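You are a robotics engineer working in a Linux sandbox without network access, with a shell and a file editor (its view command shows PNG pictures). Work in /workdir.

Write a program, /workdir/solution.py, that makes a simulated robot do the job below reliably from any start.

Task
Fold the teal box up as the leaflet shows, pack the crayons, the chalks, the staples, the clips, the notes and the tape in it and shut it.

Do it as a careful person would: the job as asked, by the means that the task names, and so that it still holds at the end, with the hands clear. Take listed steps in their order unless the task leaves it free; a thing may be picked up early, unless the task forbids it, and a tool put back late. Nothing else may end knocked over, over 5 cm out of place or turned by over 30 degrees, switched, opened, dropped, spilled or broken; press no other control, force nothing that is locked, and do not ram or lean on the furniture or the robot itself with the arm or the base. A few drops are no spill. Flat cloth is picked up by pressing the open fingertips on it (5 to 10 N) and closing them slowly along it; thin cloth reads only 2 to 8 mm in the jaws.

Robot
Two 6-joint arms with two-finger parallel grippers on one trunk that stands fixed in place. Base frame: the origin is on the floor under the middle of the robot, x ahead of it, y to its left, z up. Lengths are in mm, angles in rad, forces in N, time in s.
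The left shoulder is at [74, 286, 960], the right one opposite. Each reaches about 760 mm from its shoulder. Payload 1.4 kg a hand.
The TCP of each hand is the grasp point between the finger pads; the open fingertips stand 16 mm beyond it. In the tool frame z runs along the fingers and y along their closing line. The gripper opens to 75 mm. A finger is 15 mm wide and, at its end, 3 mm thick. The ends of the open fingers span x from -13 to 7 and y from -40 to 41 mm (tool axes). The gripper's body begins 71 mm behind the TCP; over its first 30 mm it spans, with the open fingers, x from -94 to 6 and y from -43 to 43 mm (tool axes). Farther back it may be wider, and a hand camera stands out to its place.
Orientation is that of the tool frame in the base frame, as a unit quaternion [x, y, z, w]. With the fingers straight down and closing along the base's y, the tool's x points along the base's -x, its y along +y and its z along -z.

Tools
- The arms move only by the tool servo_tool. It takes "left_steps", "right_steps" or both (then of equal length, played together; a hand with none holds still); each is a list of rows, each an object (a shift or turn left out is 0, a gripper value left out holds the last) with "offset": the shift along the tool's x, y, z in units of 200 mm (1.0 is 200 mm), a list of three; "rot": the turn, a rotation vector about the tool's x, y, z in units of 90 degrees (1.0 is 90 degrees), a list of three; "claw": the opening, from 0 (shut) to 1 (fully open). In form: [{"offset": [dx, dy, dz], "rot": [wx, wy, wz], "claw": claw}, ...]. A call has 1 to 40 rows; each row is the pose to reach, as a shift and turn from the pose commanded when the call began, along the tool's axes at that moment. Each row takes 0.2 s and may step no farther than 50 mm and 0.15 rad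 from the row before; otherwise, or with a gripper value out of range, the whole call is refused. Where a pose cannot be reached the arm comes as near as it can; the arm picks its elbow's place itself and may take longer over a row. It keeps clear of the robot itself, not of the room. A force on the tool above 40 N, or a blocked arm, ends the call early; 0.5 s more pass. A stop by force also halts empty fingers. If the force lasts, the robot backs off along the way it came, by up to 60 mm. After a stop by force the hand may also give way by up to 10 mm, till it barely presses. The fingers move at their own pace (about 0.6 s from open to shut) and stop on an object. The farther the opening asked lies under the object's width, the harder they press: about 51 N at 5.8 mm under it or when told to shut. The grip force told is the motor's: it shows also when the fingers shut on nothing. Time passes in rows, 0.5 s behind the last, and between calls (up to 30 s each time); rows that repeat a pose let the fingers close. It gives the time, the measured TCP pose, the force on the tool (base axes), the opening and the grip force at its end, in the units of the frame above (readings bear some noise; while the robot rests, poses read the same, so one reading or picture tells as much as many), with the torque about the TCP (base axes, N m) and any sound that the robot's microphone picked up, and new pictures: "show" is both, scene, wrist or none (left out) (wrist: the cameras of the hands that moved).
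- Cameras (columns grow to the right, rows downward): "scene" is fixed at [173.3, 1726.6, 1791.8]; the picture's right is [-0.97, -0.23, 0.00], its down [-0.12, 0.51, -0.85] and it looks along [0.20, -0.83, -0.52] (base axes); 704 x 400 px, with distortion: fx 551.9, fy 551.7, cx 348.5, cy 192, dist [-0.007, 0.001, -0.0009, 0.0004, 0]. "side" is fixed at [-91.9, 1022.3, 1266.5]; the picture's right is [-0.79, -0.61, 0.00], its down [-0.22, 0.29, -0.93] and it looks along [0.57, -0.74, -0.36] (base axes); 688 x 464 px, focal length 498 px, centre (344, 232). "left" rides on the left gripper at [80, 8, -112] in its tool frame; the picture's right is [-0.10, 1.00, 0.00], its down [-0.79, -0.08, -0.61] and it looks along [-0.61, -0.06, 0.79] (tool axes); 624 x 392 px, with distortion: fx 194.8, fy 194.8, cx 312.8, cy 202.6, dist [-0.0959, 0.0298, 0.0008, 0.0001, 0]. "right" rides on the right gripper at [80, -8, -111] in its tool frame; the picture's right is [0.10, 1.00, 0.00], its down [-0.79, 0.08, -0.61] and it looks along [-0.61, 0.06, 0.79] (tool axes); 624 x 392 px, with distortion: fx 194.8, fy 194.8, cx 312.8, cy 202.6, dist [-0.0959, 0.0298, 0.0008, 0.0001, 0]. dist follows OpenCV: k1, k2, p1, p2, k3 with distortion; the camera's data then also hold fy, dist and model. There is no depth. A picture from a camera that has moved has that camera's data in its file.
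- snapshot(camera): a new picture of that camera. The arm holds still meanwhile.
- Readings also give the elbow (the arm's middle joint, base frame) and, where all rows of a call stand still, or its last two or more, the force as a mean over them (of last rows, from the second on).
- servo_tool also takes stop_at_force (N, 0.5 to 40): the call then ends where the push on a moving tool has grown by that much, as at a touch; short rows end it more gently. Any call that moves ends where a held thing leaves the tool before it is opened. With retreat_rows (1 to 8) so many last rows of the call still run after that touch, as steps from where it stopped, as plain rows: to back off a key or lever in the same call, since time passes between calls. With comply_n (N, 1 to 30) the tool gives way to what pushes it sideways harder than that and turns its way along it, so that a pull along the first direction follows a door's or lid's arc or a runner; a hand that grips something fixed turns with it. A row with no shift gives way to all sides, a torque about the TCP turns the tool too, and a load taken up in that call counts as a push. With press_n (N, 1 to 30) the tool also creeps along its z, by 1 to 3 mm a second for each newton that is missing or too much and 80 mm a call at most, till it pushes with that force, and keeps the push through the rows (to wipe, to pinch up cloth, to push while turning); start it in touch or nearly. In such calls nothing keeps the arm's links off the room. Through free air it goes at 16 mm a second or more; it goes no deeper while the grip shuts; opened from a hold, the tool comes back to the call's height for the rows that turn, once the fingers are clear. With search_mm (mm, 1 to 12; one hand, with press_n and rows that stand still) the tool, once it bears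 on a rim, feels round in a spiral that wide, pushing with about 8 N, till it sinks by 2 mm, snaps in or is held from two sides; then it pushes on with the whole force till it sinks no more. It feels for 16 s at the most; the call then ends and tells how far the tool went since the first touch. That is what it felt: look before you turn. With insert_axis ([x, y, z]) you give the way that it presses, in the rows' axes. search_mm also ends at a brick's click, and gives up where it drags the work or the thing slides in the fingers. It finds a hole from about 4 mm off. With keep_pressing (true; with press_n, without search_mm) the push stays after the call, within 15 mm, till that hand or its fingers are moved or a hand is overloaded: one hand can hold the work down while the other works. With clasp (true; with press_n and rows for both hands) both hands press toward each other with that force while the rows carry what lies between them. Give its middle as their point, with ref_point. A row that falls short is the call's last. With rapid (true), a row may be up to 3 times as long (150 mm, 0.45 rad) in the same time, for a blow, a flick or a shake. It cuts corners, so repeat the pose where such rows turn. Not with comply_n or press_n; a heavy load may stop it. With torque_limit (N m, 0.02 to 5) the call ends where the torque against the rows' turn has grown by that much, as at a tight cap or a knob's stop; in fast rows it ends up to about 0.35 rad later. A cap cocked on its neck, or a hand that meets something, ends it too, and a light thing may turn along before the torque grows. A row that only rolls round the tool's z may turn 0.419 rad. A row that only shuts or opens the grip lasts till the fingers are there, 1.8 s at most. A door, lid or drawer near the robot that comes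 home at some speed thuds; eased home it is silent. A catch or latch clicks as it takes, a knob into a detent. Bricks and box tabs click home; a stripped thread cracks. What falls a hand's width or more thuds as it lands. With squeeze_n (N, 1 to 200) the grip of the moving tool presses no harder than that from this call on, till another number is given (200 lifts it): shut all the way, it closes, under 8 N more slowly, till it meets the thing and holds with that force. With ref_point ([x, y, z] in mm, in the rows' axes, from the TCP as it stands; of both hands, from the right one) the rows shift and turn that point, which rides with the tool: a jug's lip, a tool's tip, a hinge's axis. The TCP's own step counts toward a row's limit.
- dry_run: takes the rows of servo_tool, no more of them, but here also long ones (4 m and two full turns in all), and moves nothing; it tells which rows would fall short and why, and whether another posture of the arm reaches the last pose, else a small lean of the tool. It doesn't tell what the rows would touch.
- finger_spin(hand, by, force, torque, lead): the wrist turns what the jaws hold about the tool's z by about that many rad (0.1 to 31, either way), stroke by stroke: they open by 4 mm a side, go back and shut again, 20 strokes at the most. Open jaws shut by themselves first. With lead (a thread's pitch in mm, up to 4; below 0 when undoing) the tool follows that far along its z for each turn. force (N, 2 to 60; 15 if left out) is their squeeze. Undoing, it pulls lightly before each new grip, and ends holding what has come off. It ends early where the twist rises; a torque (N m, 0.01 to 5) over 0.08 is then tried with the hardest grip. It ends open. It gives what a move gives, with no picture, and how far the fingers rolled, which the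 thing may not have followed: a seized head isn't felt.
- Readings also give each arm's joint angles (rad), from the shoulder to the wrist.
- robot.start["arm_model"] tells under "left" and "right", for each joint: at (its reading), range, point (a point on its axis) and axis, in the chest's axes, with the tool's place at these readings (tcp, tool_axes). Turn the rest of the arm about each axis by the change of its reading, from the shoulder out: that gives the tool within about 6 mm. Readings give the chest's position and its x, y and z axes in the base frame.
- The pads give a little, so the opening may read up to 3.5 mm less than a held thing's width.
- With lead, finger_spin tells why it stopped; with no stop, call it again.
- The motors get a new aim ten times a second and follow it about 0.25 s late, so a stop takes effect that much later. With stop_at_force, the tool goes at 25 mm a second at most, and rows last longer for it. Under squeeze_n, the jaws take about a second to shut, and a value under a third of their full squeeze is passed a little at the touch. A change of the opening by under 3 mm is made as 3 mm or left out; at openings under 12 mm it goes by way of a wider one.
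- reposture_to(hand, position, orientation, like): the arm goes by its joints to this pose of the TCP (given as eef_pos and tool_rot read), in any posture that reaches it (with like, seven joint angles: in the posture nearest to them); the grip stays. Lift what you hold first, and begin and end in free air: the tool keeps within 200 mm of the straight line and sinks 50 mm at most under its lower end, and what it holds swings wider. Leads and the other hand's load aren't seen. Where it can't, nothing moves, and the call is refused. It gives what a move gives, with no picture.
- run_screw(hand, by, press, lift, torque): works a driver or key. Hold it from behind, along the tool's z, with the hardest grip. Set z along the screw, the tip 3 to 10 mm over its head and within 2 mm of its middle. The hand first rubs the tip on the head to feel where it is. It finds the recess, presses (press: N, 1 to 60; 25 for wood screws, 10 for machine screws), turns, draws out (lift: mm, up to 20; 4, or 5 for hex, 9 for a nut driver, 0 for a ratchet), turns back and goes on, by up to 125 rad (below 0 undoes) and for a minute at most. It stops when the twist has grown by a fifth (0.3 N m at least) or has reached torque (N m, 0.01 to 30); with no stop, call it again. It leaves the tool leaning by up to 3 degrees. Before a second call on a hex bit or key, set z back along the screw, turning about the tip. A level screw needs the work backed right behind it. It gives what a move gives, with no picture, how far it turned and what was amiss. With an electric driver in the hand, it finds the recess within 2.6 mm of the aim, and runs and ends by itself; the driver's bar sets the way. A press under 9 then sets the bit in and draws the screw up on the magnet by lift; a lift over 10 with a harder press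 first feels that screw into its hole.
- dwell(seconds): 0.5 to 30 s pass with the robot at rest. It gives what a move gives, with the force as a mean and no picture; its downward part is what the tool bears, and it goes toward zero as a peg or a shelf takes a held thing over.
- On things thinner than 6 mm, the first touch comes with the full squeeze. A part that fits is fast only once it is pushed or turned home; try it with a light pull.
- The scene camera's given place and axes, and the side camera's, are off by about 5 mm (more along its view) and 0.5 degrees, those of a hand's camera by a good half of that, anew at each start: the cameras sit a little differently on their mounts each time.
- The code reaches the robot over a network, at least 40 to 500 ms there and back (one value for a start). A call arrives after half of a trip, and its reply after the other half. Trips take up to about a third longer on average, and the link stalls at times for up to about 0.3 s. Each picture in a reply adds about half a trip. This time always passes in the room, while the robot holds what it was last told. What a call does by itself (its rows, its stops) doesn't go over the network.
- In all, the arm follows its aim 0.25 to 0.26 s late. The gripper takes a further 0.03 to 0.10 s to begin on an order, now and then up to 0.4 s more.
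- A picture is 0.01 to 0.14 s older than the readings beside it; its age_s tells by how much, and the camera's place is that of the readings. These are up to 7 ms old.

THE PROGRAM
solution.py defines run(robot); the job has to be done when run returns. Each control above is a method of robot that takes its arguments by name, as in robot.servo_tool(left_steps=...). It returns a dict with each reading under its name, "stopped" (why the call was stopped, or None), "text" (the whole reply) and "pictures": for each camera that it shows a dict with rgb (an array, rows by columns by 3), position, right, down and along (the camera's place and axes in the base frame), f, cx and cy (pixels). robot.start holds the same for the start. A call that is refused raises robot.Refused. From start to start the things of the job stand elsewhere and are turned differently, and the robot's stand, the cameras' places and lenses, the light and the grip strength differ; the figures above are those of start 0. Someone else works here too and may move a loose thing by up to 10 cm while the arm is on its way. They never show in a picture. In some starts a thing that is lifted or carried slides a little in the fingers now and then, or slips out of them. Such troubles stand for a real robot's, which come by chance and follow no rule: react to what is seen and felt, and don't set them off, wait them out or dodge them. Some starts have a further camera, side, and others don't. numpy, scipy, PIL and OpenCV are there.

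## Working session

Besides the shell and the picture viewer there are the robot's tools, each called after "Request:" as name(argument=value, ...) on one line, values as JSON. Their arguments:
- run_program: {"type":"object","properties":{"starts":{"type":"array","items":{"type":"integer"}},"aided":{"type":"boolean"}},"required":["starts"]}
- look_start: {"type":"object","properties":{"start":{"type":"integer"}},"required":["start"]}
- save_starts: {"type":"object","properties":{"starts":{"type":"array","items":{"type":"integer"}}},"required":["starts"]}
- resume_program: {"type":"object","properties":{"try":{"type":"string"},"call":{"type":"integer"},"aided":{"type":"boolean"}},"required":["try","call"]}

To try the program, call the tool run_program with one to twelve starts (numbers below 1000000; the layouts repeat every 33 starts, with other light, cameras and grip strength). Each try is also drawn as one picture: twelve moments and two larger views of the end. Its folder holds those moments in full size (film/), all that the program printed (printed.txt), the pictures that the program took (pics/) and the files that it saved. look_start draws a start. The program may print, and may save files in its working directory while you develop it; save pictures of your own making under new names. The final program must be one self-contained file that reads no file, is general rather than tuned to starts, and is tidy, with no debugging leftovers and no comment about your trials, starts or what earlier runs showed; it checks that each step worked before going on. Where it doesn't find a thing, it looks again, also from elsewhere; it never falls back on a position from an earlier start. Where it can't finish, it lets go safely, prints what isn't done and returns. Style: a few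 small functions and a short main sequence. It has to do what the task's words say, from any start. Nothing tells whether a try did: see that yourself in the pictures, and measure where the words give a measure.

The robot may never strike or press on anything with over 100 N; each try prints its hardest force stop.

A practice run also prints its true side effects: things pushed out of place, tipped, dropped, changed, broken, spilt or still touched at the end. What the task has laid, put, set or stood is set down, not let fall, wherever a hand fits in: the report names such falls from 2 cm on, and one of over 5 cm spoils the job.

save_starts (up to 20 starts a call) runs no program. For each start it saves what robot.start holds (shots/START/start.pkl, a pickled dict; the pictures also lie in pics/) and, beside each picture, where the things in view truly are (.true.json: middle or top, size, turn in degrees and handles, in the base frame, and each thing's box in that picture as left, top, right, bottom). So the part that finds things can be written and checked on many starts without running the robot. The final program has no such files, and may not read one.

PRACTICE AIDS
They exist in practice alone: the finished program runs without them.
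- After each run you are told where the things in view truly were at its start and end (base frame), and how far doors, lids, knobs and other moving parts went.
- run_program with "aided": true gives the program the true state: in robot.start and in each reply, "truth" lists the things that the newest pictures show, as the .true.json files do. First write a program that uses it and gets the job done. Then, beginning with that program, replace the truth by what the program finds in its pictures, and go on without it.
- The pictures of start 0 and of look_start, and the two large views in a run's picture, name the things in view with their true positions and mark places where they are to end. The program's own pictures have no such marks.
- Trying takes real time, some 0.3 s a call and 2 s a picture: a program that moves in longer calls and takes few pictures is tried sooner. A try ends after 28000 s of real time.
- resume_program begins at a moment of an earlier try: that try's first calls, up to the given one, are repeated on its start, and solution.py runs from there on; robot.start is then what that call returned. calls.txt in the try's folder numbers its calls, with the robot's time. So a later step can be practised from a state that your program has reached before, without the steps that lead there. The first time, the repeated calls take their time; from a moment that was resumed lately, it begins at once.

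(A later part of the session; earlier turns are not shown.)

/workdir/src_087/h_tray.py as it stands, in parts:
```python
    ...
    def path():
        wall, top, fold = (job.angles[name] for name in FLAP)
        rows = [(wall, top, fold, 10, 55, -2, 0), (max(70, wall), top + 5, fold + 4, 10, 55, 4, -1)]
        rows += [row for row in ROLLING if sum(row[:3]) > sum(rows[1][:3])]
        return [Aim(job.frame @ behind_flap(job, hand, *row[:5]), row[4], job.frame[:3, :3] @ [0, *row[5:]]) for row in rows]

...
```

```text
truly, at the start (base frame, mm): teal box middle [516.0, 316.0, 741.0], turned 43.0 degrees; crayons middle [716.0, -165.0, 761.0], turned -170.0 degrees; teal box inside top [515.0, 317.0, 743.0], turned 43.0 degrees; chalks middle [607.0, -184.0, 761.0], turned -170.0 degrees; staples middle [701.0, -78.0, 760.0], turned -170.0 degrees; clips middle [592.0, -97.0, 761.0], turned -170.0 degrees; notes middle [686.0, 8.0, 761.0], turned -170.0 degrees; tape middle [577.0, -10.0, 761.0], turned -170.0 degrees; teal box left side middle [422.0, 227.0, 741.0], turned to 0.0 degrees (shut 90.0, open 0.0); teal box left back ear middle [356.0, 297.0, 741.0], turned to 0.0 degrees (shut 90.0, open 0.0); teal box left front ear middle [490.0, 155.0, 741.0], turned to -0.0 degrees (shut 90.0, open 0.0); teal box left lid wing middle [298.0, 373.0, 741.0], turned to 0.0 degrees (shut 90.0, open 0.0); teal box back wall middle [449.0, 386.0, 741.0], turned to -0.0 degrees (shut 90.0, open 0.0); order board middle [646.0, -88.0, 746.0], turned -170.0 degrees; teal box front wall middle [582.0, 246.0, 741.0], turned to -0.0 degrees (shut 90.0, open 0.0); teal box wall top middle [600.0, 227.0, 741.0], turned to -0.0 degrees (shut 90.0, open 0.0)
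truly, at the end (base frame, mm): teal box middle [454.0, 147.0, 741.0], turned 0.0 degrees; crayons middle [393.0, 158.0, 770.0], turned -90.0 degrees; teal box inside top [454.0, 149.0, 743.0], turned 0.0 degrees; chalks middle [393.0, 153.0, 752.0], turned -89.0 degrees; staples middle [455.0, 152.0, 769.0], turned -90.0 degrees; clips middle [452.0, 155.0, 752.0], turned -91.0 degrees; notes middle [515.0, 160.0, 770.0], turned 90.0 degrees; tape middle [514.0, 156.0, 752.0], turned 128.0 degrees; teal box left back ear middle [374.0, 217.0, 763.0], turned to 92.5 degrees (shut 90.0, open 0.0); teal box back wall middle [454.0, 222.0, 764.0], turned to 87.4 degrees (shut 90.0, open 0.0); teal box left lid wing middle [356.0, 151.0, 771.0], turned to 103.1 degrees (shut 90.0, open 0.0); teal box left side middle [348.0, 147.0, 764.0], turned to 91.2 degrees (shut 90.0, open 0.0); yellow t-shirt middle [503.0, -696.0, 766.0], its own corners (two of the hem, then the upper outer ends) [[520.0, -703.0, 741.0], [486.0, -645.0, 741.0], [464.0, -609.0, 745.0], [569.0, -769.0, 741.0]], the middle of its top edge [502.0, -581.0, 741.0], 24% lying open; teal box lid middle [454.0, 154.0, 787.0], turned to 92.0 degrees (shut 90.0, open 0.0)
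truly, parts that move: teal box left side turns from 90 (shut) to 0 (open) degrees: 0 at the start, 0 to 162.3 on the way, 91.2 at the end; teal box left back ear turns from 90 (shut) to 0 (open) degrees: 0 at the start, -78.8 to 169.2 on the way, 92.5 at the end; teal box left front ear turns from 90 (shut) to 0 (open) degrees: -0 at the start, -78.3 to 168.3 on the way, 89.6 at the end; teal box left lid wing turns from 90 (shut) to 0 (open) degrees: 0 at the start, 0 to 172 on the way, 103.1 at the end; teal box back wall turns from 90 (shut) to 0 (open) degrees: -0 at the start, -1.1 to 91 on the way, 87.4 at the end; teal box front wall turns from 90 (shut) to 0 (open) degrees: -0 at the start, -1.8 to 91.3 on the way, 89.4 at the end; teal box wall top turns from 90 (shut) to 0 (open) degrees: -0 at the start, -0 to 98.3 on the way, 86 at the end; teal box right side turns from 90 (shut) to 0 (open) degrees: 0 at the start, 0 to 162.1 on the way, 91 at the end
The box is folded, packed and shut.

start 113: the program ran to its end; ended at 2159 s after 980 calls; force stops 0; side effects: none; picture: runs/099_start113/film.png
truly, at the start (base frame, mm): teal box middle [318.0, 139.0, 741.0], turned 28.0 degrees; crayons middle [392.0, -322.0, 761.0], turned 177.0 degrees; teal box inside top [317.0, 141.0, 743.0], turned 28.0 degrees; chalks middle [282.0, -316.0, 761.0], turned 177.0 degrees; staples middle [397.0, -234.0, 760.0], turned 177.0 degrees; clips middle [287.0, -228.0, 761.0], turned 177.0 degrees; notes middle [402.0, -146.0, 761.0], turned 177.0 degrees; tape middle [292.0, -140.0, 761.0], turned 177.0 degrees; order board middle [342.0, -231.0, 746.0], turned 177.0 degrees; teal box left front ear middle [252.0, -10.0, 741.0],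 turned to -0.0 degrees (shut 90.0, open 0.0); teal box left side middle [204.0, 78.0, 741.0], turned to 0.0 degrees (shut 90.0, open 0.0); teal box front wall middle [364.0, 54.0, 741.0], turned to -0.0 degrees (shut 90.0, open 0.0); teal box wall top middle [376.0, 31.0, 741.0], turned to -0.0 degrees (shut 90.0, open 0.0); teal box inner wall middle [388.0, 9.0, 741.0], turned to -0.0 degrees (shut 90.0, open 0.0); teal box left back ear middle [159.0, 162.0, 741.0], turned to 0.0 degrees (shut 90.0, open 0.0); teal box back wall middle [272.0, 224.0, 741.0], turned to -0.0 degrees (shut 90.0, open 0.0)
truly, at the end (base frame, mm): teal box middle [335.0, 27.0, 741.0], turned -7.0 degrees; crayons middle [277.0, 46.0, 752.0], turned -97.0 degrees; teal box inside top [336.0, 29.0, 743.0], turned -7.0 degrees; chalks middle [276.0, 40.0, 770.0], turned -97.0 degrees; staples middle [332.0, 39.0, 769.0], turned -97.0 degrees; clips middle [340.0, 41.0, 752.0], turned -97.0 degrees; notes middle [393.0, 30.0, 752.0], turned 173.0 degrees; tape middle [393.0, 29.0, 770.0], turned 178.0 degrees; order board middle [342.0, -231.0, 746.0], turned 177.0 degrees; yellow t-shirt middle [302.0, -846.0, 766.0], its own corners (two of the hem, then the upper outer ends) [[320.0, -854.0, 741.0], [286.0, -795.0, 741.0], [264.0, -759.0, 745.0], [368.0, -919.0, 741.0]], the middle of its top edge [302.0, -731.0, 741.0], 24% lying open
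truly, parts that move: teal box left front ear turns from 90 (shut) to 0 (open) degrees: -0 at the start, -78.8 to 172 on the way, 89.6 at the end; teal box left side turns from 90 (shut) to 0 (open) degrees: 0 at the start, 0 to 162.8 on the way, 90.3 at the end; teal box front wall turns from 90 (shut) to 0 (open) degrees: -0 at the start, -0 to 91.4 on the way, 89.4 at the end; teal box wall top turns from 90 (shut) to 0 (open) degrees: -0 at the start, -0 to 98.6 on the way, 90 at the end; teal box inner wall turns from 90 (shut) to 0 (open) degrees: -0 at the start, -0 to 110.5 on the way, 89 at the end; teal box left back ear turns from 90 (shut) to 0 (open) degrees: 0 at the start, -78.8 to 162.2 on the way, 90.3 at the end; teal box back wall turns from 90 (shut) to 0 (open) degrees: -0 at the start, -1.1 to 90.7 on the way, 87.5 at the end; teal box right side turns from 90 (shut) to 0 (open) degrees: 0 at the start, 0 to 159.6 on the way, 91.6 at the end
The box is folded, packed and shut.

start 116: the program ran to its end; ended at 2241 s after 1059 calls; force stops 0; side effects: none; picture: runs/099_start116/film.png
truly, at the start (base frame, mm): teal box middle [360.0, 129.0, 741.0], turned -118.0 degrees; crayons middle [571.0, -156.0, 761.0], turned -84.0 degrees; teal box inside top [362.0, 128.0, 743.0], turned -118.0 degrees; chalks middle [583.0, -265.0, 761.0], turned -84.0 degrees; staples middle [483.0, -166.0, 760.0], turned -84.0 degrees; clips middle [495.0, -275.0, 761.0], turned -84.0 degrees; notes middle [396.0, -175.0, 761.0], turned -84.0 degrees; tape middle [408.0, -284.0, 761.0], turned -84.0 degrees; teal box right side middle [299.0, 15.0, 741.0], turned to 0.0 degrees (shut 90.0, open 0.0); teal box front wall middle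 [275.0, 175.0, 741.0], turned to -0.0 degrees (shut 90.0, open 0.0); teal box right front ear middle [212.0, 62.0, 741.0], turned to -0.0 degrees (shut 90.0, open 0.0); teal box back wall middle [446.0, 84.0, 741.0], turned to -0.0 degrees (shut 90.0, open 0.0); teal box wall top middle [252.0, 187.0, 741.0], turned to -0.0 degrees (shut 90.0, open 0.0); teal box right back ear middle [384.0, -30.0, 741.0], turned to 0.0 degrees (shut 90.0, open 0.0); teal box inner wall middle [230.0, 199.0, 741.0], turned to -0.0 degrees (shut 90.0, open 0.0); teal box left side middle [421.0, 243.0, 741.0], turned to 0.0 degrees (shut 90.0, open 0.0)
truly, at the end (base frame, mm): teal box middle [319.0, 56.0, 741.0], turned -2.0 degrees; crayons middle [259.0, 63.0, 752.0], turned -94.0 degrees; teal box inside top [319.0, 57.0, 743.0], turned -2.0 degrees; chalks middle [258.0, 66.0, 770.0], turned -91.0 degrees; staples middle [317.0, 65.0, 769.0], turned -92.0 degrees; clips middle [319.0, 63.0, 752.0], turned -93.0 degrees; notes middle [378.0, 61.0, 752.0], turned -92.0 degrees; tape middle [377.0, 64.0, 770.0], turned -153.0 degrees; teal box left back ear middle [240.0, 130.0, 764.0], turned to 89.9 degrees (shut 90.0, open 0.0); teal box back wall middle [322.0, 131.0, 764.0], turned to 87.6 degrees (shut 90.0, open 0.0); yellow t-shirt middle [352.0, -846.0, 766.0], its own corners (two of the hem, then the upper outer ends) [[370.0, -854.0, 741.0], [336.0, -795.0, 741.0], [314.0, -759.0, 745.0], [418.0, -919.0, 741.0]], the middle of its top edge [352.0, -731.0, 741.0], 24% lying open
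truly, parts that move: teal box right side turns from 90 (shut) to 0 (open) degrees: 0 at the start, 0 to 162.9 on the way, 89.6 at the end; teal box front wall turns from 90 (shut) to 0 (open) degrees: -0 at the start, -0 to 90.8 on the way, 89.4 at the end; teal box right front ear turns from 90 (shut) to 0 (open) degrees: -0 at the start, -78.8 to 172 on the way, 89.6 at the end; teal box back wall turns from 90 (shut) to 0 (open) degrees: -0 at the start, -1.1 to 91.4 on the way, 87.6 at the end; teal box wall top turns from 90 (shut) to 0 (open) degrees: -0 at the start, -0.1 to 98.5 on the way, 87.2 at the end; teal box right back ear turns from 90 (shut) to 0 (open) degrees: 0 at the start, -78.8 to 170.1 on the way, 90.1 at the end; teal box inner wall turns from 90 (shut) to 0 (open) degrees: -0 at the start, -0 to 107.4 on the way, 92.6 at the end; teal box left side turns from 90 (shut) to 0 (open) degrees: 0 at the start, 0 to 162.8 on the way, 89.6 at the end
The box is folded, packed and shut.

start 120: the program ran to its end; ended at 1786 s after 780 calls; force stops 1, the hardest at 40 N; side effects: none; picture: runs/099_start120/film.png
truly, at the start (base frame, mm): teal box middle [435.0, 138.0, 741.0], turned -99.0 degrees; crayons middle [475.0, -75.0, 761.0], turned -4.0 degrees; teal box inside top [437.0, 137.0, 743.0], turned -99.0 degrees; chalks middle [585.0, -82.0, 761.0], turned -4.0 degrees; staples middle [469.0, -162.0, 760.0], turned -4.0 degrees; clips middle [579.0, -170.0, 761.0], turned -4.0 degrees; notes middle [463.0, -250.0, 761.0], turned -4.0 degrees; tape middle [573.0, -257.0, 761.0], turned -4.0 degrees; order board middle [524.0, -166.0, 746.0], turned -4.0 degrees; teal box right front ear middle [316.0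, 26.0, 741.0], turned to -0.0 degrees (shut 90.0, open 0.0); teal box inner wall middle [289.0, 161.0, 741.0], turned to 0.0 degrees (shut 90.0, open 0.0); teal box wall top middle [314.0, 157.0, 741.0], turned to -0.0 degrees (shut 90.0, open 0.0); teal box front wall middle [340.0, 153.0, 741.0], turned to -0.0 degrees (shut 90.0, open 0.0); teal box right side middle [414.0, 10.0, 741.0], turned to 0.0 degrees (shut 90.0, open 0.0); teal box right back ear middle [509.0, -5.0, 741.0], turned to 0.0 degrees (shut 90.0, open 0.0); teal box left front ear middle [358.0, 281.0, 741.0], turned to -0.0 degrees (shut 90.0, open 0.0)
truly, at the end (base frame, mm): teal box middle [324.0, 81.0, 741.0], turned 3.0 degrees; crayons middle [264.0, 89.0, 752.0], turned 93.0 degrees; teal box inside top [324.0, 83.0, 743.0], turned 3.0 degrees; chalks middle [262.0, 81.0, 770.0], turned 92.0 degrees; staples middle [322.0, 90.0, 769.0], turned 93.0 degrees; clips middle [323.0, 91.0, 752.0], turned 94.0 degrees; notes middle [380.0, 95.0, 752.0], turned 93.0 degrees; tape middle [381.0, 100.0, 770.0], turned 91.0 degrees; teal box left back ear middle [240.0, 146.0, 764.0], turned to 92.6 degrees (shut 90.0, open 0.0); teal box back wall middle [320.0, 156.0, 764.0], turned to 87.4 degrees (shut 90.0, open 0.0); teal box right back ear middle [401.0, 155.0, 763.0], turned to 93.0 degrees (shut 90.0, open 0.0)
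truly, parts that move: teal box right front ear turns from 90 (shut) to 0 (open) degrees: -0 at the start, -78.8 to 172 on the way, 89.6 at the end; teal box inner wall turns from 90 (shut) to 0 (open) degrees: 0 at the start, 0 to 110.2 on the way, 88.9 at the end; teal box wall top turns from 90 (shut) to 0 (open) degrees: -0 at the start, -0 to 93.4 on the way, 90.2 at the end; teal box front wall turns from 90 (shut) to 0 (open) degrees: -0 at the start, -0 to 91.4 on the way, 89.4 at the end; teal box right side turns from 90 (shut) to 0 (open) degrees: 0 at the start, 0 to 162.7 on the way, 91.1 at the end; teal box right back ear turns from 90 (shut) to 0 (open) degrees: 0 at the start, -78.8 to 165.3 on the way, 93 at the end; teal box left front ear turns from 90 (shut) to 0 (open) degrees: -0 at the start, -78.8 to 172 on the way, 89.6 at the end; teal box back wall turns from 90 (shut) to 0 (open) degrees: -0 at the start, -1.1 to 91.1 on the way, 87.4 at the end
The box is folded, packed and shut.

start 123: the program ran to its end; ended at 2015 s after 825 calls; force stops 0; side effects: none; picture: runs/099_start123/film.png
truly, at the start (base frame, mm): teal box middle [441.0, 152.0, 741.0], turned -78.0 degrees; crayons middle [561.0, -46.0, 761.0], turned -15.0 degrees; teal box inside top [442.0, 152.0, 743.0], turned -78.0 degrees; chalks middle [667.0, -74.0, 761.0], turned -15.0 degrees; staples middle [538.0, -131.0, 760.0], turned -15.0 degrees; clips middle [644.0, -159.0, 761.0], turned -15.0 degrees; notes middle [516.0, -216.0, 761.0], turned -15.0 degrees; tape middle [622.0, -244.0, 761.0], turned -15.0 degrees; teal box wall top middle [321.0, 127.0, 741.0], turned to -0.0 degrees (shut 90.0, open 0.0); teal box inner wall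 middle [296.0, 121.0, 741.0], turned to -0.0 degrees (shut 90.0, open 0.0); teal box front wall middle [346.0, 132.0, 741.0], turned to -0.0 degrees (shut 90.0, open 0.0); teal box right front ear middle [370.0, 5.0, 741.0], turned to -0.0 degrees (shut 90.0, open 0.0); teal box left front ear middle [317.0, 258.0, 741.0], turned to -0.0 degrees (shut 90.0, open 0.0); teal box right side middle [467.0, 25.0, 741.0], turned to 0.0 degrees (shut 90.0, open 0.0); teal box left side middle [414.0, 278.0, 741.0], turned to 0.0 degrees (shut 90.0, open 0.0); teal box back wall middle [535.0, 171.0, 741.0], turned to -0.0 degrees (shut 90.0, open 0.0)
truly, at the end (base frame, mm): teal box middle [367.0, 6.0, 741.0], turned -8.0 degrees; crayons middle [306.0, 20.0, 752.0], turned 83.0 degrees; teal box inside top [367.0, 7.0, 743.0], turned -8.0 degrees; chalks middle [307.0, 21.0, 770.0], turned 83.0 degrees; staples middle [368.0, 17.0, 769.0], turned 84.0 degrees; clips middle [365.0, 15.0, 752.0], turned 84.0 degrees; notes middle [425.0, 12.0, 752.0], turned 83.0 degrees; tape middle [426.0, 14.0, 770.0], turned 89.0 degrees; yellow t-shirt middle [452.0, -746.0, 766.0], its own corners (two of the hem, then the upper outer ends) [[470.0, -754.0, 741.0], [436.0, -695.0, 741.0], [414.0, -659.0, 745.0], [518.0, -819.0, 741.0]], the middle of its top edge [452.0, -631.0, 741.0], 24% lying open
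truly, parts that move: teal box wall top turns from 90 (shut) to 0 (open) degrees: -0 at the start, -0 to 88.1 on the way, 84.9 at the end; teal box inner wall turns from 90 (shut) to 0 (open) degrees: -0 at the start, -0 to 108.2 on the way, 94.2 at the end; teal box front wall turns from 90 (shut) to 0 (open) degrees: -0 at the start, -0 to 91.4 on the way, 89.4 at the end; teal box right front ear turns from 90 (shut) to 0 (open) degrees: -0 at the start, -50.5 to 171.9 on the way, 89.6 at the end; teal box left front ear turns from 90 (shut) to 0 (open) degrees: -0 at the start, -78.8 to 172 on the way, 89.6 at the end; teal box right side turns from 90 (shut) to 0 (open) degrees: 0 at the start, 0 to 153.3 on the way, 90.5 at the end; teal box left side turns from 90 (shut) to 0 (open) degrees: 0 at the start, 0 to 162.9 on the way, 90.7 at the end; teal box back wall turns from 90 (shut) to 0 (open) degrees: -0 at the start, -1 to 90.8 on the way, 87.5 at the end
The box is folded, packed and shut.

start 125: the program ran to its end; ended at 857 s after 360 calls; force stops 0; side effects: none; picture: runs/099_start125/film.png
truly, at the start (base frame, mm): teal box middle [360.0, 302.0, 741.0], turned -96.0 degrees; crayons middle [345.0, 12.0, 761.0], turned -7.0 degrees; teal box inside top [362.0, 302.0, 743.0], turned -96.0 degrees; chalks middle [454.0, -2.0, 761.0], turned -7.0 degrees; staples middle [334.0, -76.0, 760.0], turned -7.0 degrees; clips middle [443.0, -89.0, 761.0], turned -7.0 degrees; notes middle [323.0, -163.0, 761.0], turned -7.0 degrees; tape middle [432.0, -177.0, 761.0], turned -7.0 degrees; teal box right front ear middle [249.0, 183.0, 741.0], turned to -0.0 degrees (shut 90.0, open 0.0); teal box right side middle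 [348.0, 173.0, 741.0], turned to 0.0 degrees (shut 90.0, open 0.0); teal box right back ear middle [443.0, 164.0, 741.0], turned to 0.0 degrees (shut 90.0, open 0.0); teal box front wall middle [264.0, 311.0, 741.0], turned to -0.0 degrees (shut 90.0, open 0.0); teal box wall top middle [238.0, 314.0, 741.0], turned to -0.0 degrees (shut 90.0, open 0.0); teal box inner wall middle [213.0, 316.0, 741.0], turned to -0.0 degrees (shut 90.0, open 0.0); teal box back wall middle [456.0, 293.0, 741.0], turned to -0.0 degrees (shut 90.0, open 0.0); teal box right lid wing middle [539.0, 165.0, 741.0], turned to 0.0 degrees (shut 90.0, open 0.0)
truly, at the end (base frame, mm): teal box middle [361.0, 355.0, 741.0], turned 140.0 degrees; crayons middle [345.0, 12.0, 761.0], turned -7.0 degrees; teal box inside top [360.0, 353.0, 743.0], turned 140.0 degrees; chalks middle [454.0, -2.0, 761.0], turned -7.0 degrees; staples middle [334.0, -76.0, 760.0], turned -7.0 degrees; clips middle [443.0, -89.0, 761.0], turned -7.0 degrees; notes middle [323.0, -163.0, 761.0], turned -7.0 degrees; tape middle [432.0, -177.0, 761.0], turned -7.0 degrees; teal box right side middle [279.0, 422.0, 764.0], turned to 91.5 degrees (shut 90.0, open 0.0); teal box right back ear middle [209.0, 362.0, 764.0], turned to -38.6 degrees (shut 90.0, open 0.0); teal box right front ear middle [347.0, 458.0, 763.0], turned to 89.6 degrees (shut 90.0, open 0.0); teal box wall top middle [406.0, 409.0, 787.0], turned to 86.6 degrees (shut 90.0, open 0.0); teal box inner wall middle [404.0, 406.0, 765.0], turned to 92.4 degrees (shut 90.0, open 0.0); teal box right lid wing middle [149.0, 285.0, 763.0], turned to 0.0 degrees (shut 90.0, open 0.0); teal box front wall middle [408.0, 412.0, 764.0], turned to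 89.4 degrees (shut 90.0, open 0.0); teal box back wall middle [299.0, 280.0, 746.0], turned to 11.3 degrees (shut 90.0, open 0.0)
truly, parts that move: teal box right front ear turns from 90 (shut) to 0 (open) degrees: -0 at the start, -71.9 to 166.3 on the way, 89.6 at the end; teal box right side turns from 90 (shut) to 0 (open) degrees: 0 at the start, 0 to 160.4 on the way, 91.5 at the end; teal box right back ear turns from 90 (shut) to 0 (open) degrees: 0 at the start, -72.4 to 0.1 on the way, -38.6 at the end; teal box front wall turns from 90 (shut) to 0 (open) degrees: -0 at the start, -0 to 91.6 on the way, 89.4 at the end; teal box wall top turns from 90 (shut) to 0 (open) degrees: -0 at the start, -0 to 97.3 on the way, 86.6 at the end; teal box inner wall turns from 90 (shut) to 0 (open) degrees: -0 at the start, -0 to 108.8 on the way, 92.4 at the end; teal box back wall turns from 90 (shut) to 0 (open) degrees: -0 at the start, -2.1 to 16.1 on the way, 11.3 at the end; teal box right lid wing turns from 90 (shut) to 0 (open) degrees: 0 at the start, 0 to 0 on the way, 0 at the end
Given up, as the box was lost from sight. Not done: folding the back and the flaps of the lid; packing; shutting the lid.

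start 129: the program ran to its end; ended at 2116 s after 927 calls; force stops 2, the hardest at 40 N; side effects: none; picture: runs/099_start129/film.png
truly, at the start (base frame, mm): teal box middle [443.0, 255.0, 741.0], turned -104.0 degrees; crayons middle [723.0, -59.0, 761.0], turned -105.0 degrees; teal box inside top [445.0, 255.0, 743.0], turned -104.0 degrees; chalks middle [694.0, -165.0, 761.0], turned -105.0 degrees; staples middle [638.0, -36.0, 760.0], turned -105.0 degrees; clips middle [609.0, -142.0, 761.0], turned -105.0 degrees; notes middle [553.0, -13.0, 761.0], turned -105.0 degrees; tape middle [524.0, -119.0, 761.0], turned -105.0 degrees; teal box right front ear middle [315.0, 154.0, 741.0], turned to -0.0 degrees (shut 90.0, open 0.0); teal box right side middle [411.0, 130.0, 741.0], turned to 0.0 degrees (shut 90.0, open 0.0); teal box wall top middle [324.0, 285.0, 741.0], turned to -0.0 degrees (shut 90.0, open 0.0); teal box front wall middle [349.0, 279.0, 741.0], turned to -0.0 degrees (shut 90.0, open 0.0); teal box inner wall middle [300.0, 291.0, 741.0], turned to -0.0 degrees (shut 90.0, open 0.0); teal box right back ear middle [505.0, 106.0, 741.0], turned to 0.0 degrees (shut 90.0, open 0.0); teal box back wall middle [537.0, 231.0, 741.0], turned to -0.0 degrees (shut 90.0, open 0.0); teal box left front ear middle [379.0, 405.0, 741.0], turned to -0.0 degrees (shut 90.0, open 0.0)
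truly, at the end (base frame, mm): teal box middle [367.0, 77.0, 741.0], turned 6.0 degrees; crayons middle [303.0, 78.0, 770.0], turned -83.0 degrees; teal box inside top [366.0, 79.0, 743.0], turned 6.0 degrees; chalks middle [307.0, 77.0, 752.0], turned -85.0 degrees; staples middle [363.0, 81.0, 769.0], turned -82.0 degrees; clips middle [366.0, 91.0, 752.0], turned 97.0 degrees; notes middle [425.0, 94.0, 752.0], turned 7.0 degrees; tape middle [424.0, 95.0, 770.0], turned 84.0 degrees; teal box left back ear middle [278.0, 138.0, 764.0], turned to 92.2 degrees (shut 90.0, open 0.0); yellow t-shirt middle [453.0, -746.0, 766.0], its own corners (two of the hem, then the upper outer ends) [[470.0, -754.0, 741.0], [436.0, -695.0, 741.0], [414.0, -659.0, 745.0], [519.0, -819.0, 741.0]], the middle of its top edge [452.0, -631.0, 741.0], 24% lying open; teal box back wall middle [358.0, 152.0, 764.0], turned to 87.6 degrees (shut 90.0, open 0.0)
truly, parts that move: teal box right front ear turns from 90 (shut) to 0 (open) degrees: -0 at the start, -78.8 to 170.3 on the way, 89.6 at the end; teal box right side turns from 90 (shut) to 0 (open) degrees: 0 at the start, 0 to 162.9 on the way, 90.7 at the end; teal box wall top turns from 90 (shut) to 0 (open) degrees: -0 at the start, -0 to 96.8 on the way, 86.1 at the end; teal box front wall turns from 90 (shut) to 0 (open) degrees: -0 at the start, -0 to 91.4 on the way, 89.4 at the end; teal box inner wall turns from 90 (shut) to 0 (open) degrees: -0 at the start, -0 to 109.4 on the way, 93 at the end; teal box right back ear turns from 90 (shut) to 0 (open) degrees: 0 at the start, -78.8 to 166.9 on the way, 95.9 at the end; teal box back wall turns from 90 (shut) to 0 (open) degrees: -0 at the start, -5.2 to 90.8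 on the way, 87.6 at the end; teal box left front ear turns from 90 (shut) to 0 (open) degrees: -0 at the start, -78.6 to 172 on the way, 89.6 at the end
The box is folded, packed and shut.

start 130: the program ran to its end; ended at 1983 s after 768 calls; force stops 0; side effects: none; picture: runs/099_start130/film.png
truly, at the start (base frame, mm): teal box middle [376.0, -5.0, 741.0], turned -69.0 degrees; crayons middle [582.0, -364.0, 761.0], turned -153.0 degrees; teal box inside top [378.0, -4.0, 743.0], turned -69.0 degrees; chalks middle [484.0, -414.0, 761.0], turned -153.0 degrees; staples middle [543.0, -286.0, 760.0], turned -153.0 degrees; clips middle [444.0, -335.0, 761.0], turned -153.0 degrees; notes middle [503.0, -207.0, 761.0], turned -153.0 degrees; tape middle [405.0, -256.0, 761.0], turned -153.0 degrees; teal box front wall middle [286.0, -39.0, 741.0], turned to -0.0 degrees (shut 90.0, open 0.0); teal box wall top middle [262.0, -48.0, 741.0], turned to -0.0 degrees (shut 90.0, open 0.0); teal box inner wall middle [238.0, -58.0, 741.0], turned to 0.0 degrees (shut 90.0, open 0.0); teal box left front ear middle [238.0, 80.0, 741.0], turned to -0.0 degrees (shut 90.0, open 0.0); teal box right front ear middle [330.0, -161.0, 741.0], turned to -0.0 degrees (shut 90.0, open 0.0); teal box left side middle [330.0, 116.0, 741.0], turned to 0.0 degrees (shut 90.0, open 0.0); teal box back wall middle [467.0, 30.0, 741.0], turned to -0.0 degrees (shut 90.0, open 0.0); teal box right side middle [423.0, -125.0, 741.0], turned to 0.0 degrees (shut 90.0, open 0.0)
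truly, at the end (base frame, mm): teal box middle [373.0, -58.0, 741.0], turned 6.0 degrees; crayons middle [308.0, -52.0, 752.0], turned -83.0 degrees; teal box inside top [373.0, -56.0, 743.0], turned 6.0 degrees; chalks middle [309.0, -57.0, 770.0], turned -83.0 degrees; staples middle [368.0, -45.0, 769.0], turned -84.0 degrees; clips middle [371.0, -46.0, 752.0], turned -83.0 degrees; notes middle [428.0, -43.0, 752.0], turned -83.0 degrees; tape middle [432.0, -40.0, 770.0], turned 41.0 degrees; order board middle [494.0, -310.0, 746.0], turned -153.0 degrees; leaflet middle [621.0, 469.0, 873.0], turned -91.0 degrees; teal box left front ear middle [303.0, -137.0, 764.0], turned to 89.6 degrees (shut 90.0, open 0.0); teal box wall top middle [380.0, -128.0, 787.0], turned to 85.9 degrees (shut 90.0, open 0.0)
truly, parts that move: teal box front wall turns from 90 (shut) to 0 (open) degrees: -0 at the start, -0 to 91.5 on the way, 89.4 at the end; teal box wall top turns from 90 (shut) to 0 (open) degrees: -0 at the start, -0 to 97.8 on the way, 85.9 at the end; teal box inner wall turns from 90 (shut) to 0 (open) degrees: 0 at the start, 0 to 111.2 on the way, 93.1 at the end; teal box left front ear turns from 90 (shut) to 0 (open) degrees: -0 at the start, -78.8 to 172 on the way, 89.6 at the end; teal box right front ear turns from 90 (shut) to 0 (open) degrees: -0 at the start, -78.8 to 172 on the way, 89.6 at the end; teal box left side turns from 90 (shut) to 0 (open) degrees: 0 at the start, 0 to 162.9 on the way, 90 at the end; teal box back wall turns from 90 (shut) to 0 (open) degrees: -0 at the start, -1.2 to 90.9 on the way, 90.7 at the end; teal box right side turns from 90 (shut) to 0 (open) degrees: 0 at the start, 0 to 162.9 on the way, 91.1 at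 the end
The box is folded, packed and shut.

start 132: the program ran to its end; ended at 1847 s after 813 calls; force stops 1, the hardest at 40 N; side effects: none; picture: runs/099_start132/film.png
truly, at the start (base frame, mm): teal box middle [463.0, 122.0, 741.0], turned -69.0 degrees; crayons middle [338.0, -229.0, 761.0], turned 61.0 degrees; teal box inside top [465.0, 122.0, 743.0], turned -69.0 degrees; chalks middle [392.0, -133.0, 761.0], turned 61.0 degrees; staples middle [415.0, -272.0, 760.0], turned 61.0 degrees; clips middle [469.0, -176.0, 761.0], turned 61.0 degrees; notes middle [491.0, -315.0, 761.0], turned 61.0 degrees; tape middle [546.0, -219.0, 761.0], turned 61.0 degrees; order board middle [442.0, -224.0, 746.0], turned 61.0 degrees; teal box inner wall middle [325.0, 69.0, 741.0], turned to 0.0 degrees (shut 90.0, open 0.0); teal box wall top middle [349.0, 78.0, 741.0], turned to -0.0 degrees (shut 90.0, open 0.0); teal box front wall middle [373.0, 87.0, 741.0], turned to -0.0 degrees (shut 90.0, open 0.0); teal box right front ear middle [417.0, -34.0, 741.0], turned to -0.0 degrees (shut 90.0, open 0.0); teal box left front ear middle [325.0, 206.0, 741.0], turned to -0.0 degrees (shut 90.0, open 0.0); teal box right side middle [510.0, 1.0, 741.0], turned to 0.0 degrees (shut 90.0, open 0.0); teal box left side middle [417.0, 242.0, 741.0], turned to 0.0 degrees (shut 90.0, open 0.0)
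truly, at the end (base frame, mm): teal box middle [336.0, 45.0, 741.0], turned 3.0 degrees; crayons middle [277.0, 48.0, 752.0], turned 94.0 degrees; teal box inside top [336.0, 47.0, 743.0], turned 3.0 degrees; chalks middle [282.0, 52.0, 770.0], turned 92.0 degrees; staples middle [339.0, 57.0, 769.0], turned 93.0 degrees; clips middle [340.0, 57.0, 752.0], turned 92.0 degrees; notes middle [393.0, 59.0, 752.0], turned 94.0 degrees; tape middle [393.0, 61.0, 770.0], turned 122.0 degrees; order board middle [442.0, -224.0, 746.0], turned 61.0 degrees; yellow t-shirt middle [402.0, -796.0, 766.0], its own corners (two of the hem, then the upper outer ends) [[420.0, -804.0, 741.0], [386.0, -745.0, 741.0], [364.0, -709.0, 745.0], [468.0, -869.0, 741.0]], the middle of its top edge [402.0, -681.0, 741.0], 24% lying open; teal box left back ear middle [252.0, 110.0, 764.0], turned to 92.2 degrees (shut 90.0, open 0.0)
truly, parts that move: teal box inner wall turns from 90 (shut) to 0 (open) degrees: 0 at the start, 0 to 110.8 on the way, 94.2 at the end; teal box wall top turns from 90 (shut) to 0 (open) degrees: -0 at the start, -0 to 87.7 on the way, 84.9 at the end; teal box front wall turns from 90 (shut) to 0 (open) degrees: -0 at the start, -0 to 91.5 on the way, 89.4 at the end; teal box right front ear turns from 90 (shut) to 0 (open) degrees: -0 at the start, -78.8 to 172 on the way, 89.6 at the end; teal box left front ear turns from 90 (shut) to 0 (open) degrees: -0 at the start, -78.8 to 170.7 on the way, 89.6 at the end; teal box right side turns from 90 (shut) to 0 (open) degrees: 0 at the start, 0 to 162.8 on the way, 91.1 at the end; teal box left side turns from 90 (shut) to 0 (open) degrees: 0 at the start, 0 to 162.6 on the way, 90.8 at the end; teal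 box back wall turns from 90 (shut) to 0 (open) degrees: -0 at the start, -1.1 to 90.8 on the way, 87.6 at the end
The box is folded, packed and shut.
```

```bash
cd /workdir; ls runs/099_start101 runs/099_start101/film; ls runs/099_start101/pics | tail -8; ls runs/099_start101/pics | wc -l; tail -5 runs/099_start101/calls.txt | cut -c1-200
```

```text
runs/099_start101:
calls.txt
film
film.png
pics
printed.txt
solution.py

runs/099_start101/film:
00_0s.png
01_56s.png
02_97s.png
03_175s.png
04_300s.png
05_427s.png
06_669s.png
07_877s.png
08_1092s.png
09_1348s.png
10_1576s.png
11_1869s.png
881_right.json
881_right.png
889_right.json
889_right.png
899_right.json
899_right.png
902_right.json
902_right.png
312
836 1858.9 s snapshot
837 1863.0 s servo_tool
838 1864.1 s dwell
839 1864.2 s snapshot
840 1869.2 s servo_tool
```

View /workdir/runs/099_start125/film.png

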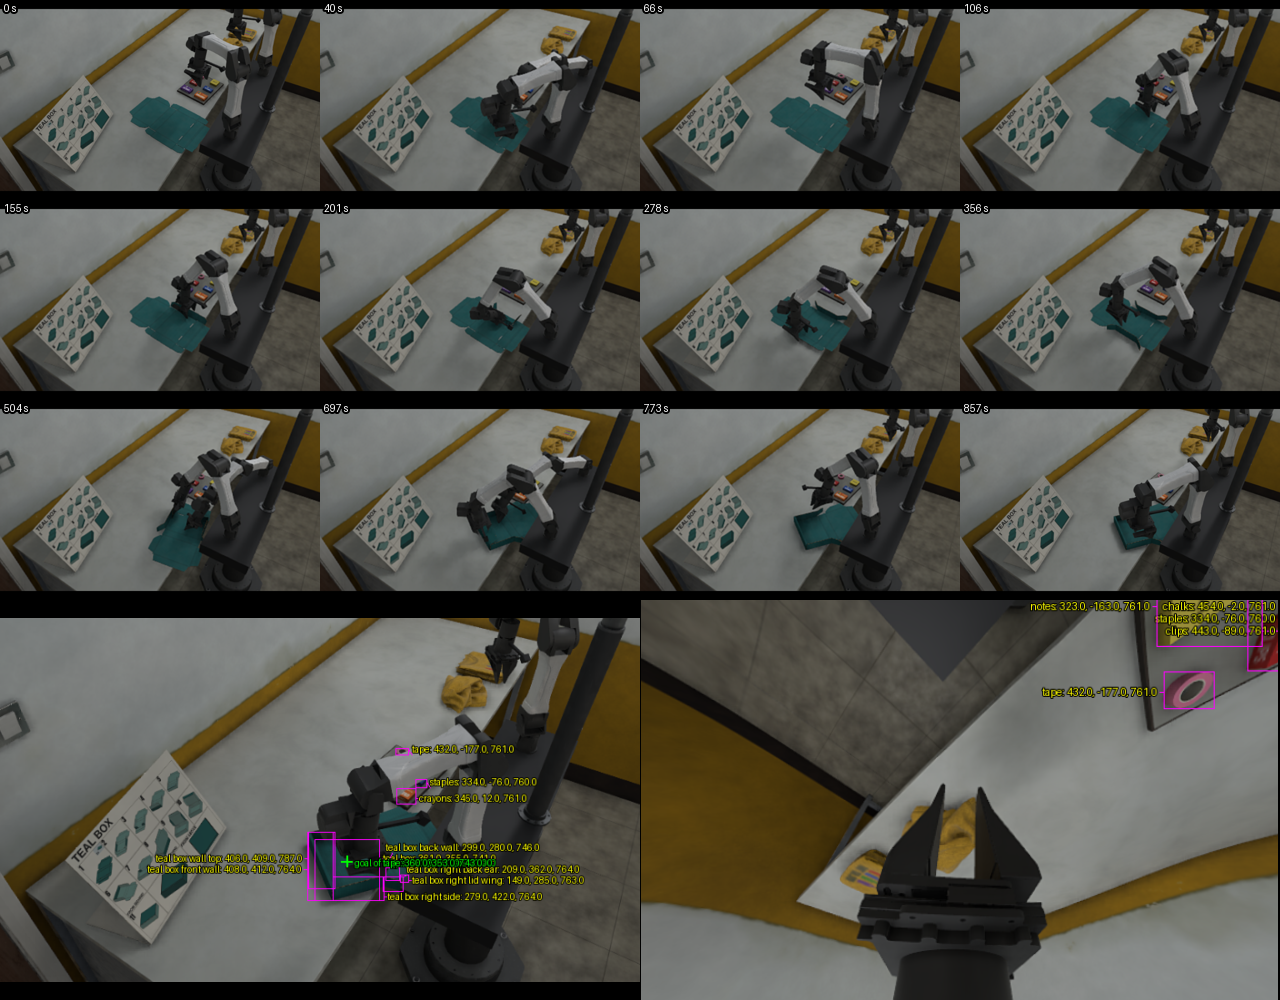

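```bash
cd /workdir; ls runs/099_start125/pics/*.png | tail -42 | xargs -n1 basename | tr '\n' ' '; echo; tail -75 runs/099_start125/calls.txt | tr '\n' ';' | sed 's/servo_tool/sv/g'; cat > pm.py <<'E'
import sys,glob,cv2,numpy as np,os
run,a,b,cols,sc=sys.argv[1],int(sys.argv[2]),int(sys.argv[3]),int(sys.argv[4]),float(sys.argv[5])
fs=sorted(glob.glob(f'runs/{run}/pics/*.png'),key=lambda f:int(os.path.basename(f).split('_')[0]))[a:b or None]
ims=[]
for f in fs:
    im=cv2.imread(f); im=cv2.resize(np.clip(im*1.5,0,255).astype(np.uint8),(int(624*sc),int(392*sc)),interpolation=cv2.INTER_AREA); cv2.putText(im,os.path.basename(f)[:-4],(4,16),0,.55,(0,255,255),1); ims.append(im)
while len(ims)%cols: ims.append(ims[0]*0)
cv2.imwrite('v/a.png',np.vstack([np.hstack(ims[i:i+cols]) for i in range(0,len(ims),cols)]))
E
python3 pm.py 099_start125 -20 0 4 0.62
```

```text
201_left.png 206_right.png 212_left.png 226_right.png 229_right.png 232_right.png 237_left.png 244_left.png 249_right.png 255_left.png 268_right.png 272_right.png 276_left.png 286_left.png 289_left.png 292_left.png 295_left.png 299_left.png 302_left.png 305_left.png 308_left.png 311_left.png 315_left.png 318_left.png 321_left.png 329_left.png 333_right.png 339_left.png 361_left.png 368_left.png 372_left.png 375_left.png 378_left.png 381_left.png 384_left.png 387_left.png 391_left.png 394_left.png 397_left.png 400_left.png 403_left.png 406_left.png 
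286 673.9 s snapshot;287 675.7 s sv;288 677.1 s sv;289 681.5 s sv;290 685.4 s sv;291 686.7 s dwell;292 686.9 s snapshot;293 688.7 s sv;294 697.4 s sv;295 699.3 s sv;296 701.4 s sv;297 703.0 s sv;298 704.0 s reposture_to;299 705.0 s reposture_to;300 706.2 s sv;301 709.8 s sv;302 711.8 s sv;303 715.2 s sv;304 722.6 s sv;305 725.2 s sv;306 734.1 s sv;307 737.7 s sv;308 740.9 s sv;309 743.3 s sv;310 747.5 s sv;311 748.8 s dwell;312 749.0 s snapshot;313 750.8 s sv;314 752.2 s sv;315 756.8 s sv;316 760.0 s sv;317 771.4 s sv;318 772.7 s dwell;319 772.9 s snapshot;320 779.2 s sv;321 780.4 s dwell;322 780.6 s snapshot;323 784.1 s sv;324 785.4 s dwell;325 785.7 s snapshot;326 789.7 s sv;327 791.0 s dwell;328 791.3 s snapshot;329 795.0 s sv;330 796.3 s dwell;331 796.5 s snapshot;332 800.9 s sv;333 802.2 s dwell;334 802.4 s snapshot;335 808.8 s sv;336 810.2 s dwell;337 810.4 s snapshot;338 814.2 s sv;339 815.4 s dwell;340 815.7 s snapshot;341 822.1 s sv;342 823.4 s dwell;343 823.6 s snapshot;344 827.3 s sv;345 828.5 s dwell;346 828.8 s snapshot;347 835.2 s sv;348 836.5 s dwell;349 836.7 s snapshot;350 840.1 s sv;351 841.3 s dwell;352 841.6 s snapshot;353 845.0 s sv;354 846.2 s dwell;355 846.5 s snapshot;356 849.0 s sv;357 850.6 s sv;358 851.5 s reposture_to;359 852.5 s reposture_to;360 857.4 s sv;
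```

View /workdir/v/a.png

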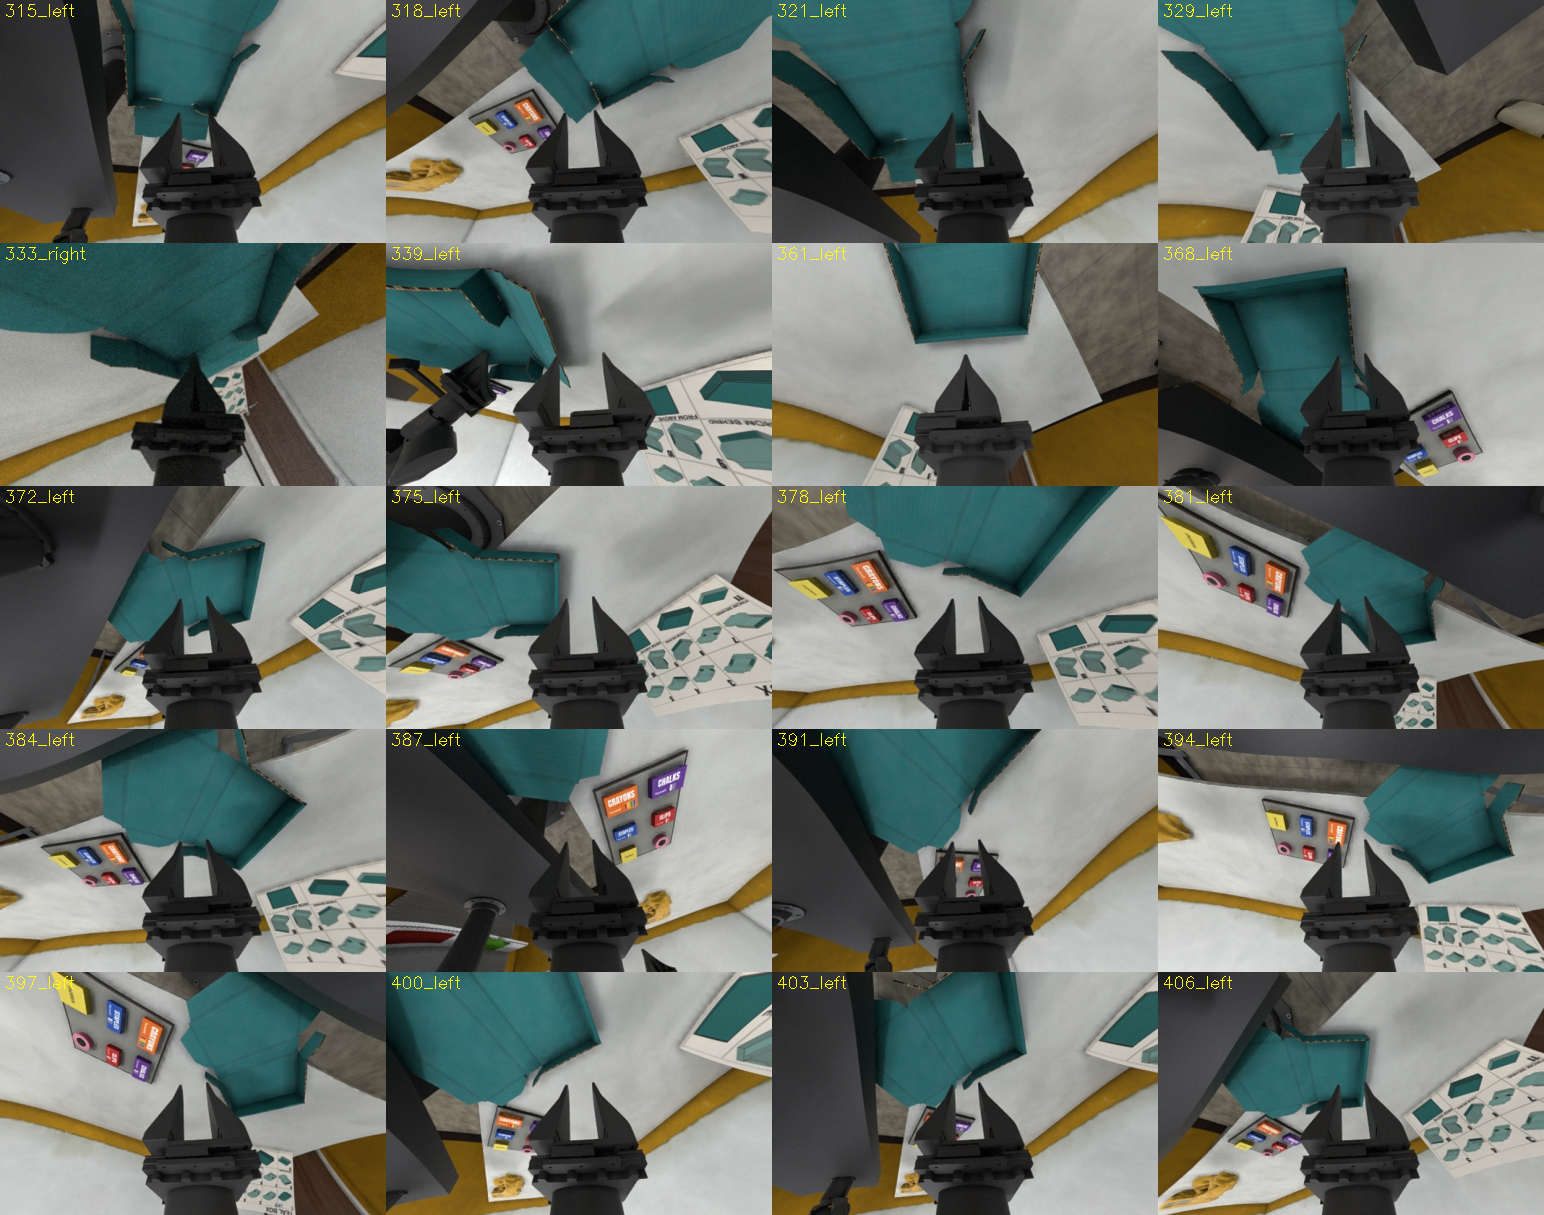

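```bash
cd /workdir; python3 - <<'E'
import cv2,numpy as np
def crop(n,x0,y0,x1,y1,g=2.2):
    im=cv2.imread(f'runs/099_start125/pics/{n}.png')[y0:y1,x0:x1]; im=cv2.resize(im,(600,400),interpolation=cv2.INTER_CUBIC); im=np.clip(im*g,0,255).astype(np.uint8); cv2.putText(im,n,(4,16),0,.6,(0,255,255),1); return im
a=[crop('378_left',150,20,420,200),crop('400_left',100,0,370,180),crop('368_left',150,120,420,300),crop('375_left',30,80,300,260),crop('394_left',320,30,590,210),crop('391_left',150,40,420,220)]
cv2.imwrite('v/a.png',np.vstack([np.hstack(a[:2]),np.hstack(a[2:4]),np.hstack(a[4:])]))
E
```

```text
(no output)
```

View /workdir/v/a.png

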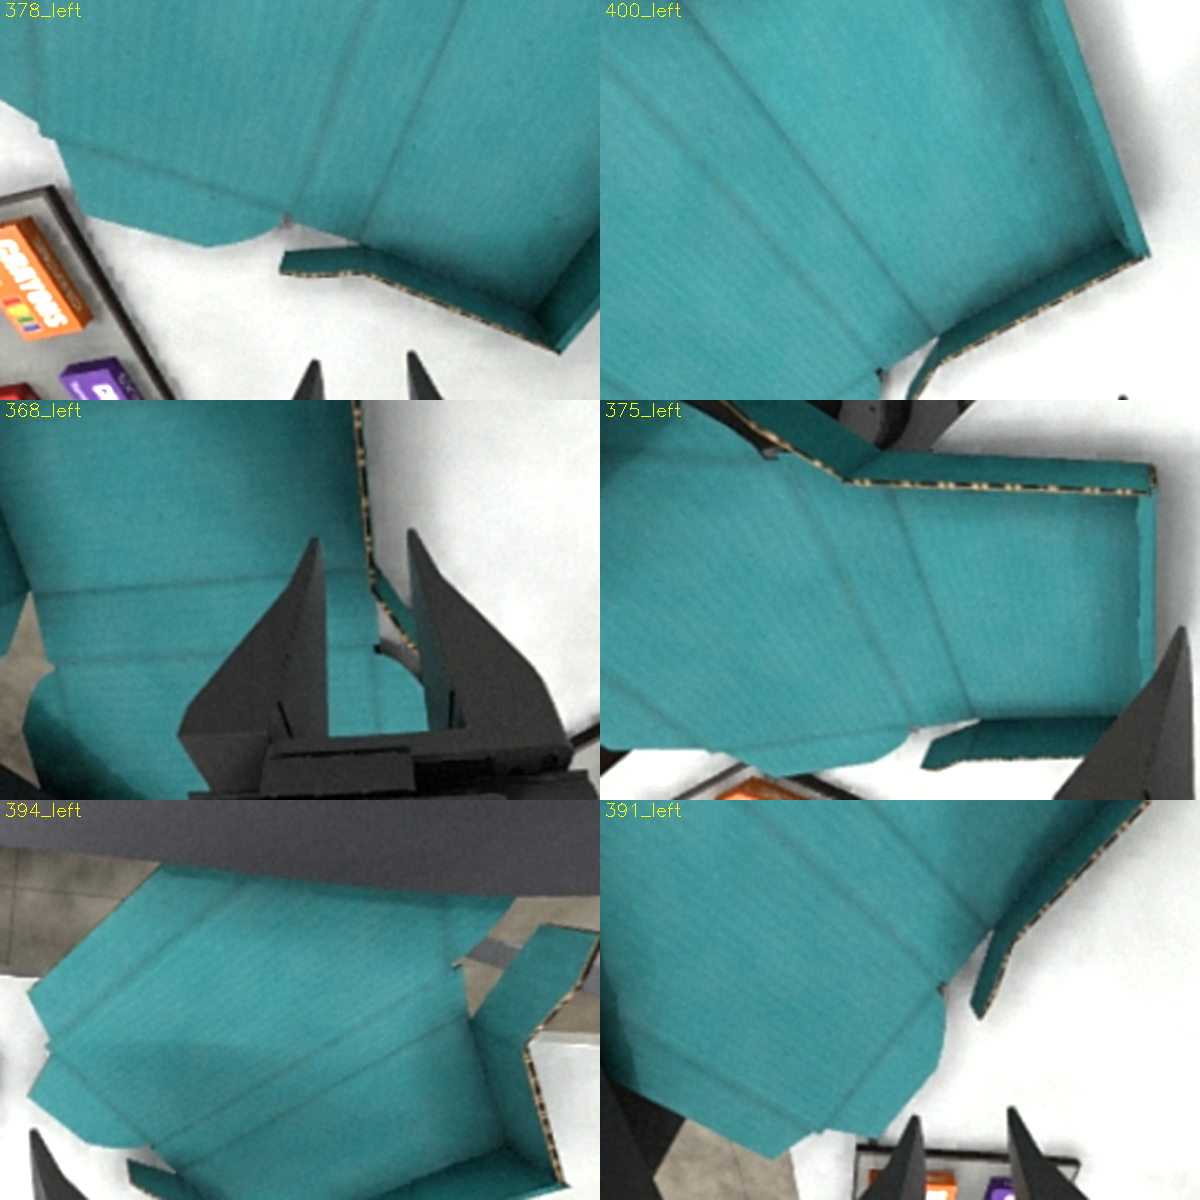

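```bash
cd /workdir; cat > ends.py <<'E'
import sys,glob,cv2,numpy as np,os
ims=[]
for d in sorted(glob.glob(f'runs/{sys.argv[1]}')):
    im=cv2.imread(sorted(glob.glob(d+'/film/*.png'))[-1]); 
    fs=sorted(glob.glob(f'{d}/pics/*.png'),key=lambda f:int(os.path.basename(f).split('_')[0]))
    def teal(im):
        b,g,r=cv2.split(im.astype(float)); m=((g-r)/(g+r+8)>.22)&(b>.65*g)&(b<1.45*g)
        m=cv2.morphologyEx(np.uint8(m),cv2.MORPH_OPEN,np.ones((5,5))); n,l,st,c=cv2.connectedComponentsWithStats(m); k=st[1:,4].argmax()+1; return st[k]
    row=[]
    for im,w in ((im,0),(cv2.imread(fs[-1]),1)):
        x,y,a,b,_=teal(im); cx,cy=x+a/2,y+b/2; h=max(a*1.2/1.33,b*1.2,60)
        c=cv2.getRectSubPix(im,(int(h*1.33),int(h)),(cx,cy)); c=cv2.resize(c,(320,240),interpolation=cv2.INTER_CUBIC); c=np.clip(c*(210/np.percentile(c,95)),0,255).astype(np.uint8)
        cv2.putText(c,d[9:] if not w else '',(4,16),0,.55,(0,255,255),1); row.append(c)
    ims.append(np.hstack(row))
while len(ims)%2: ims.append(ims[0]*0)
cv2.imwrite('v/a.png',np.vstack([np.hstack(ims[i:i+2]) for i in range(0,len(ims),2)]))
E
python3 ends.py '099_start*'
```

```text
(no output)
```

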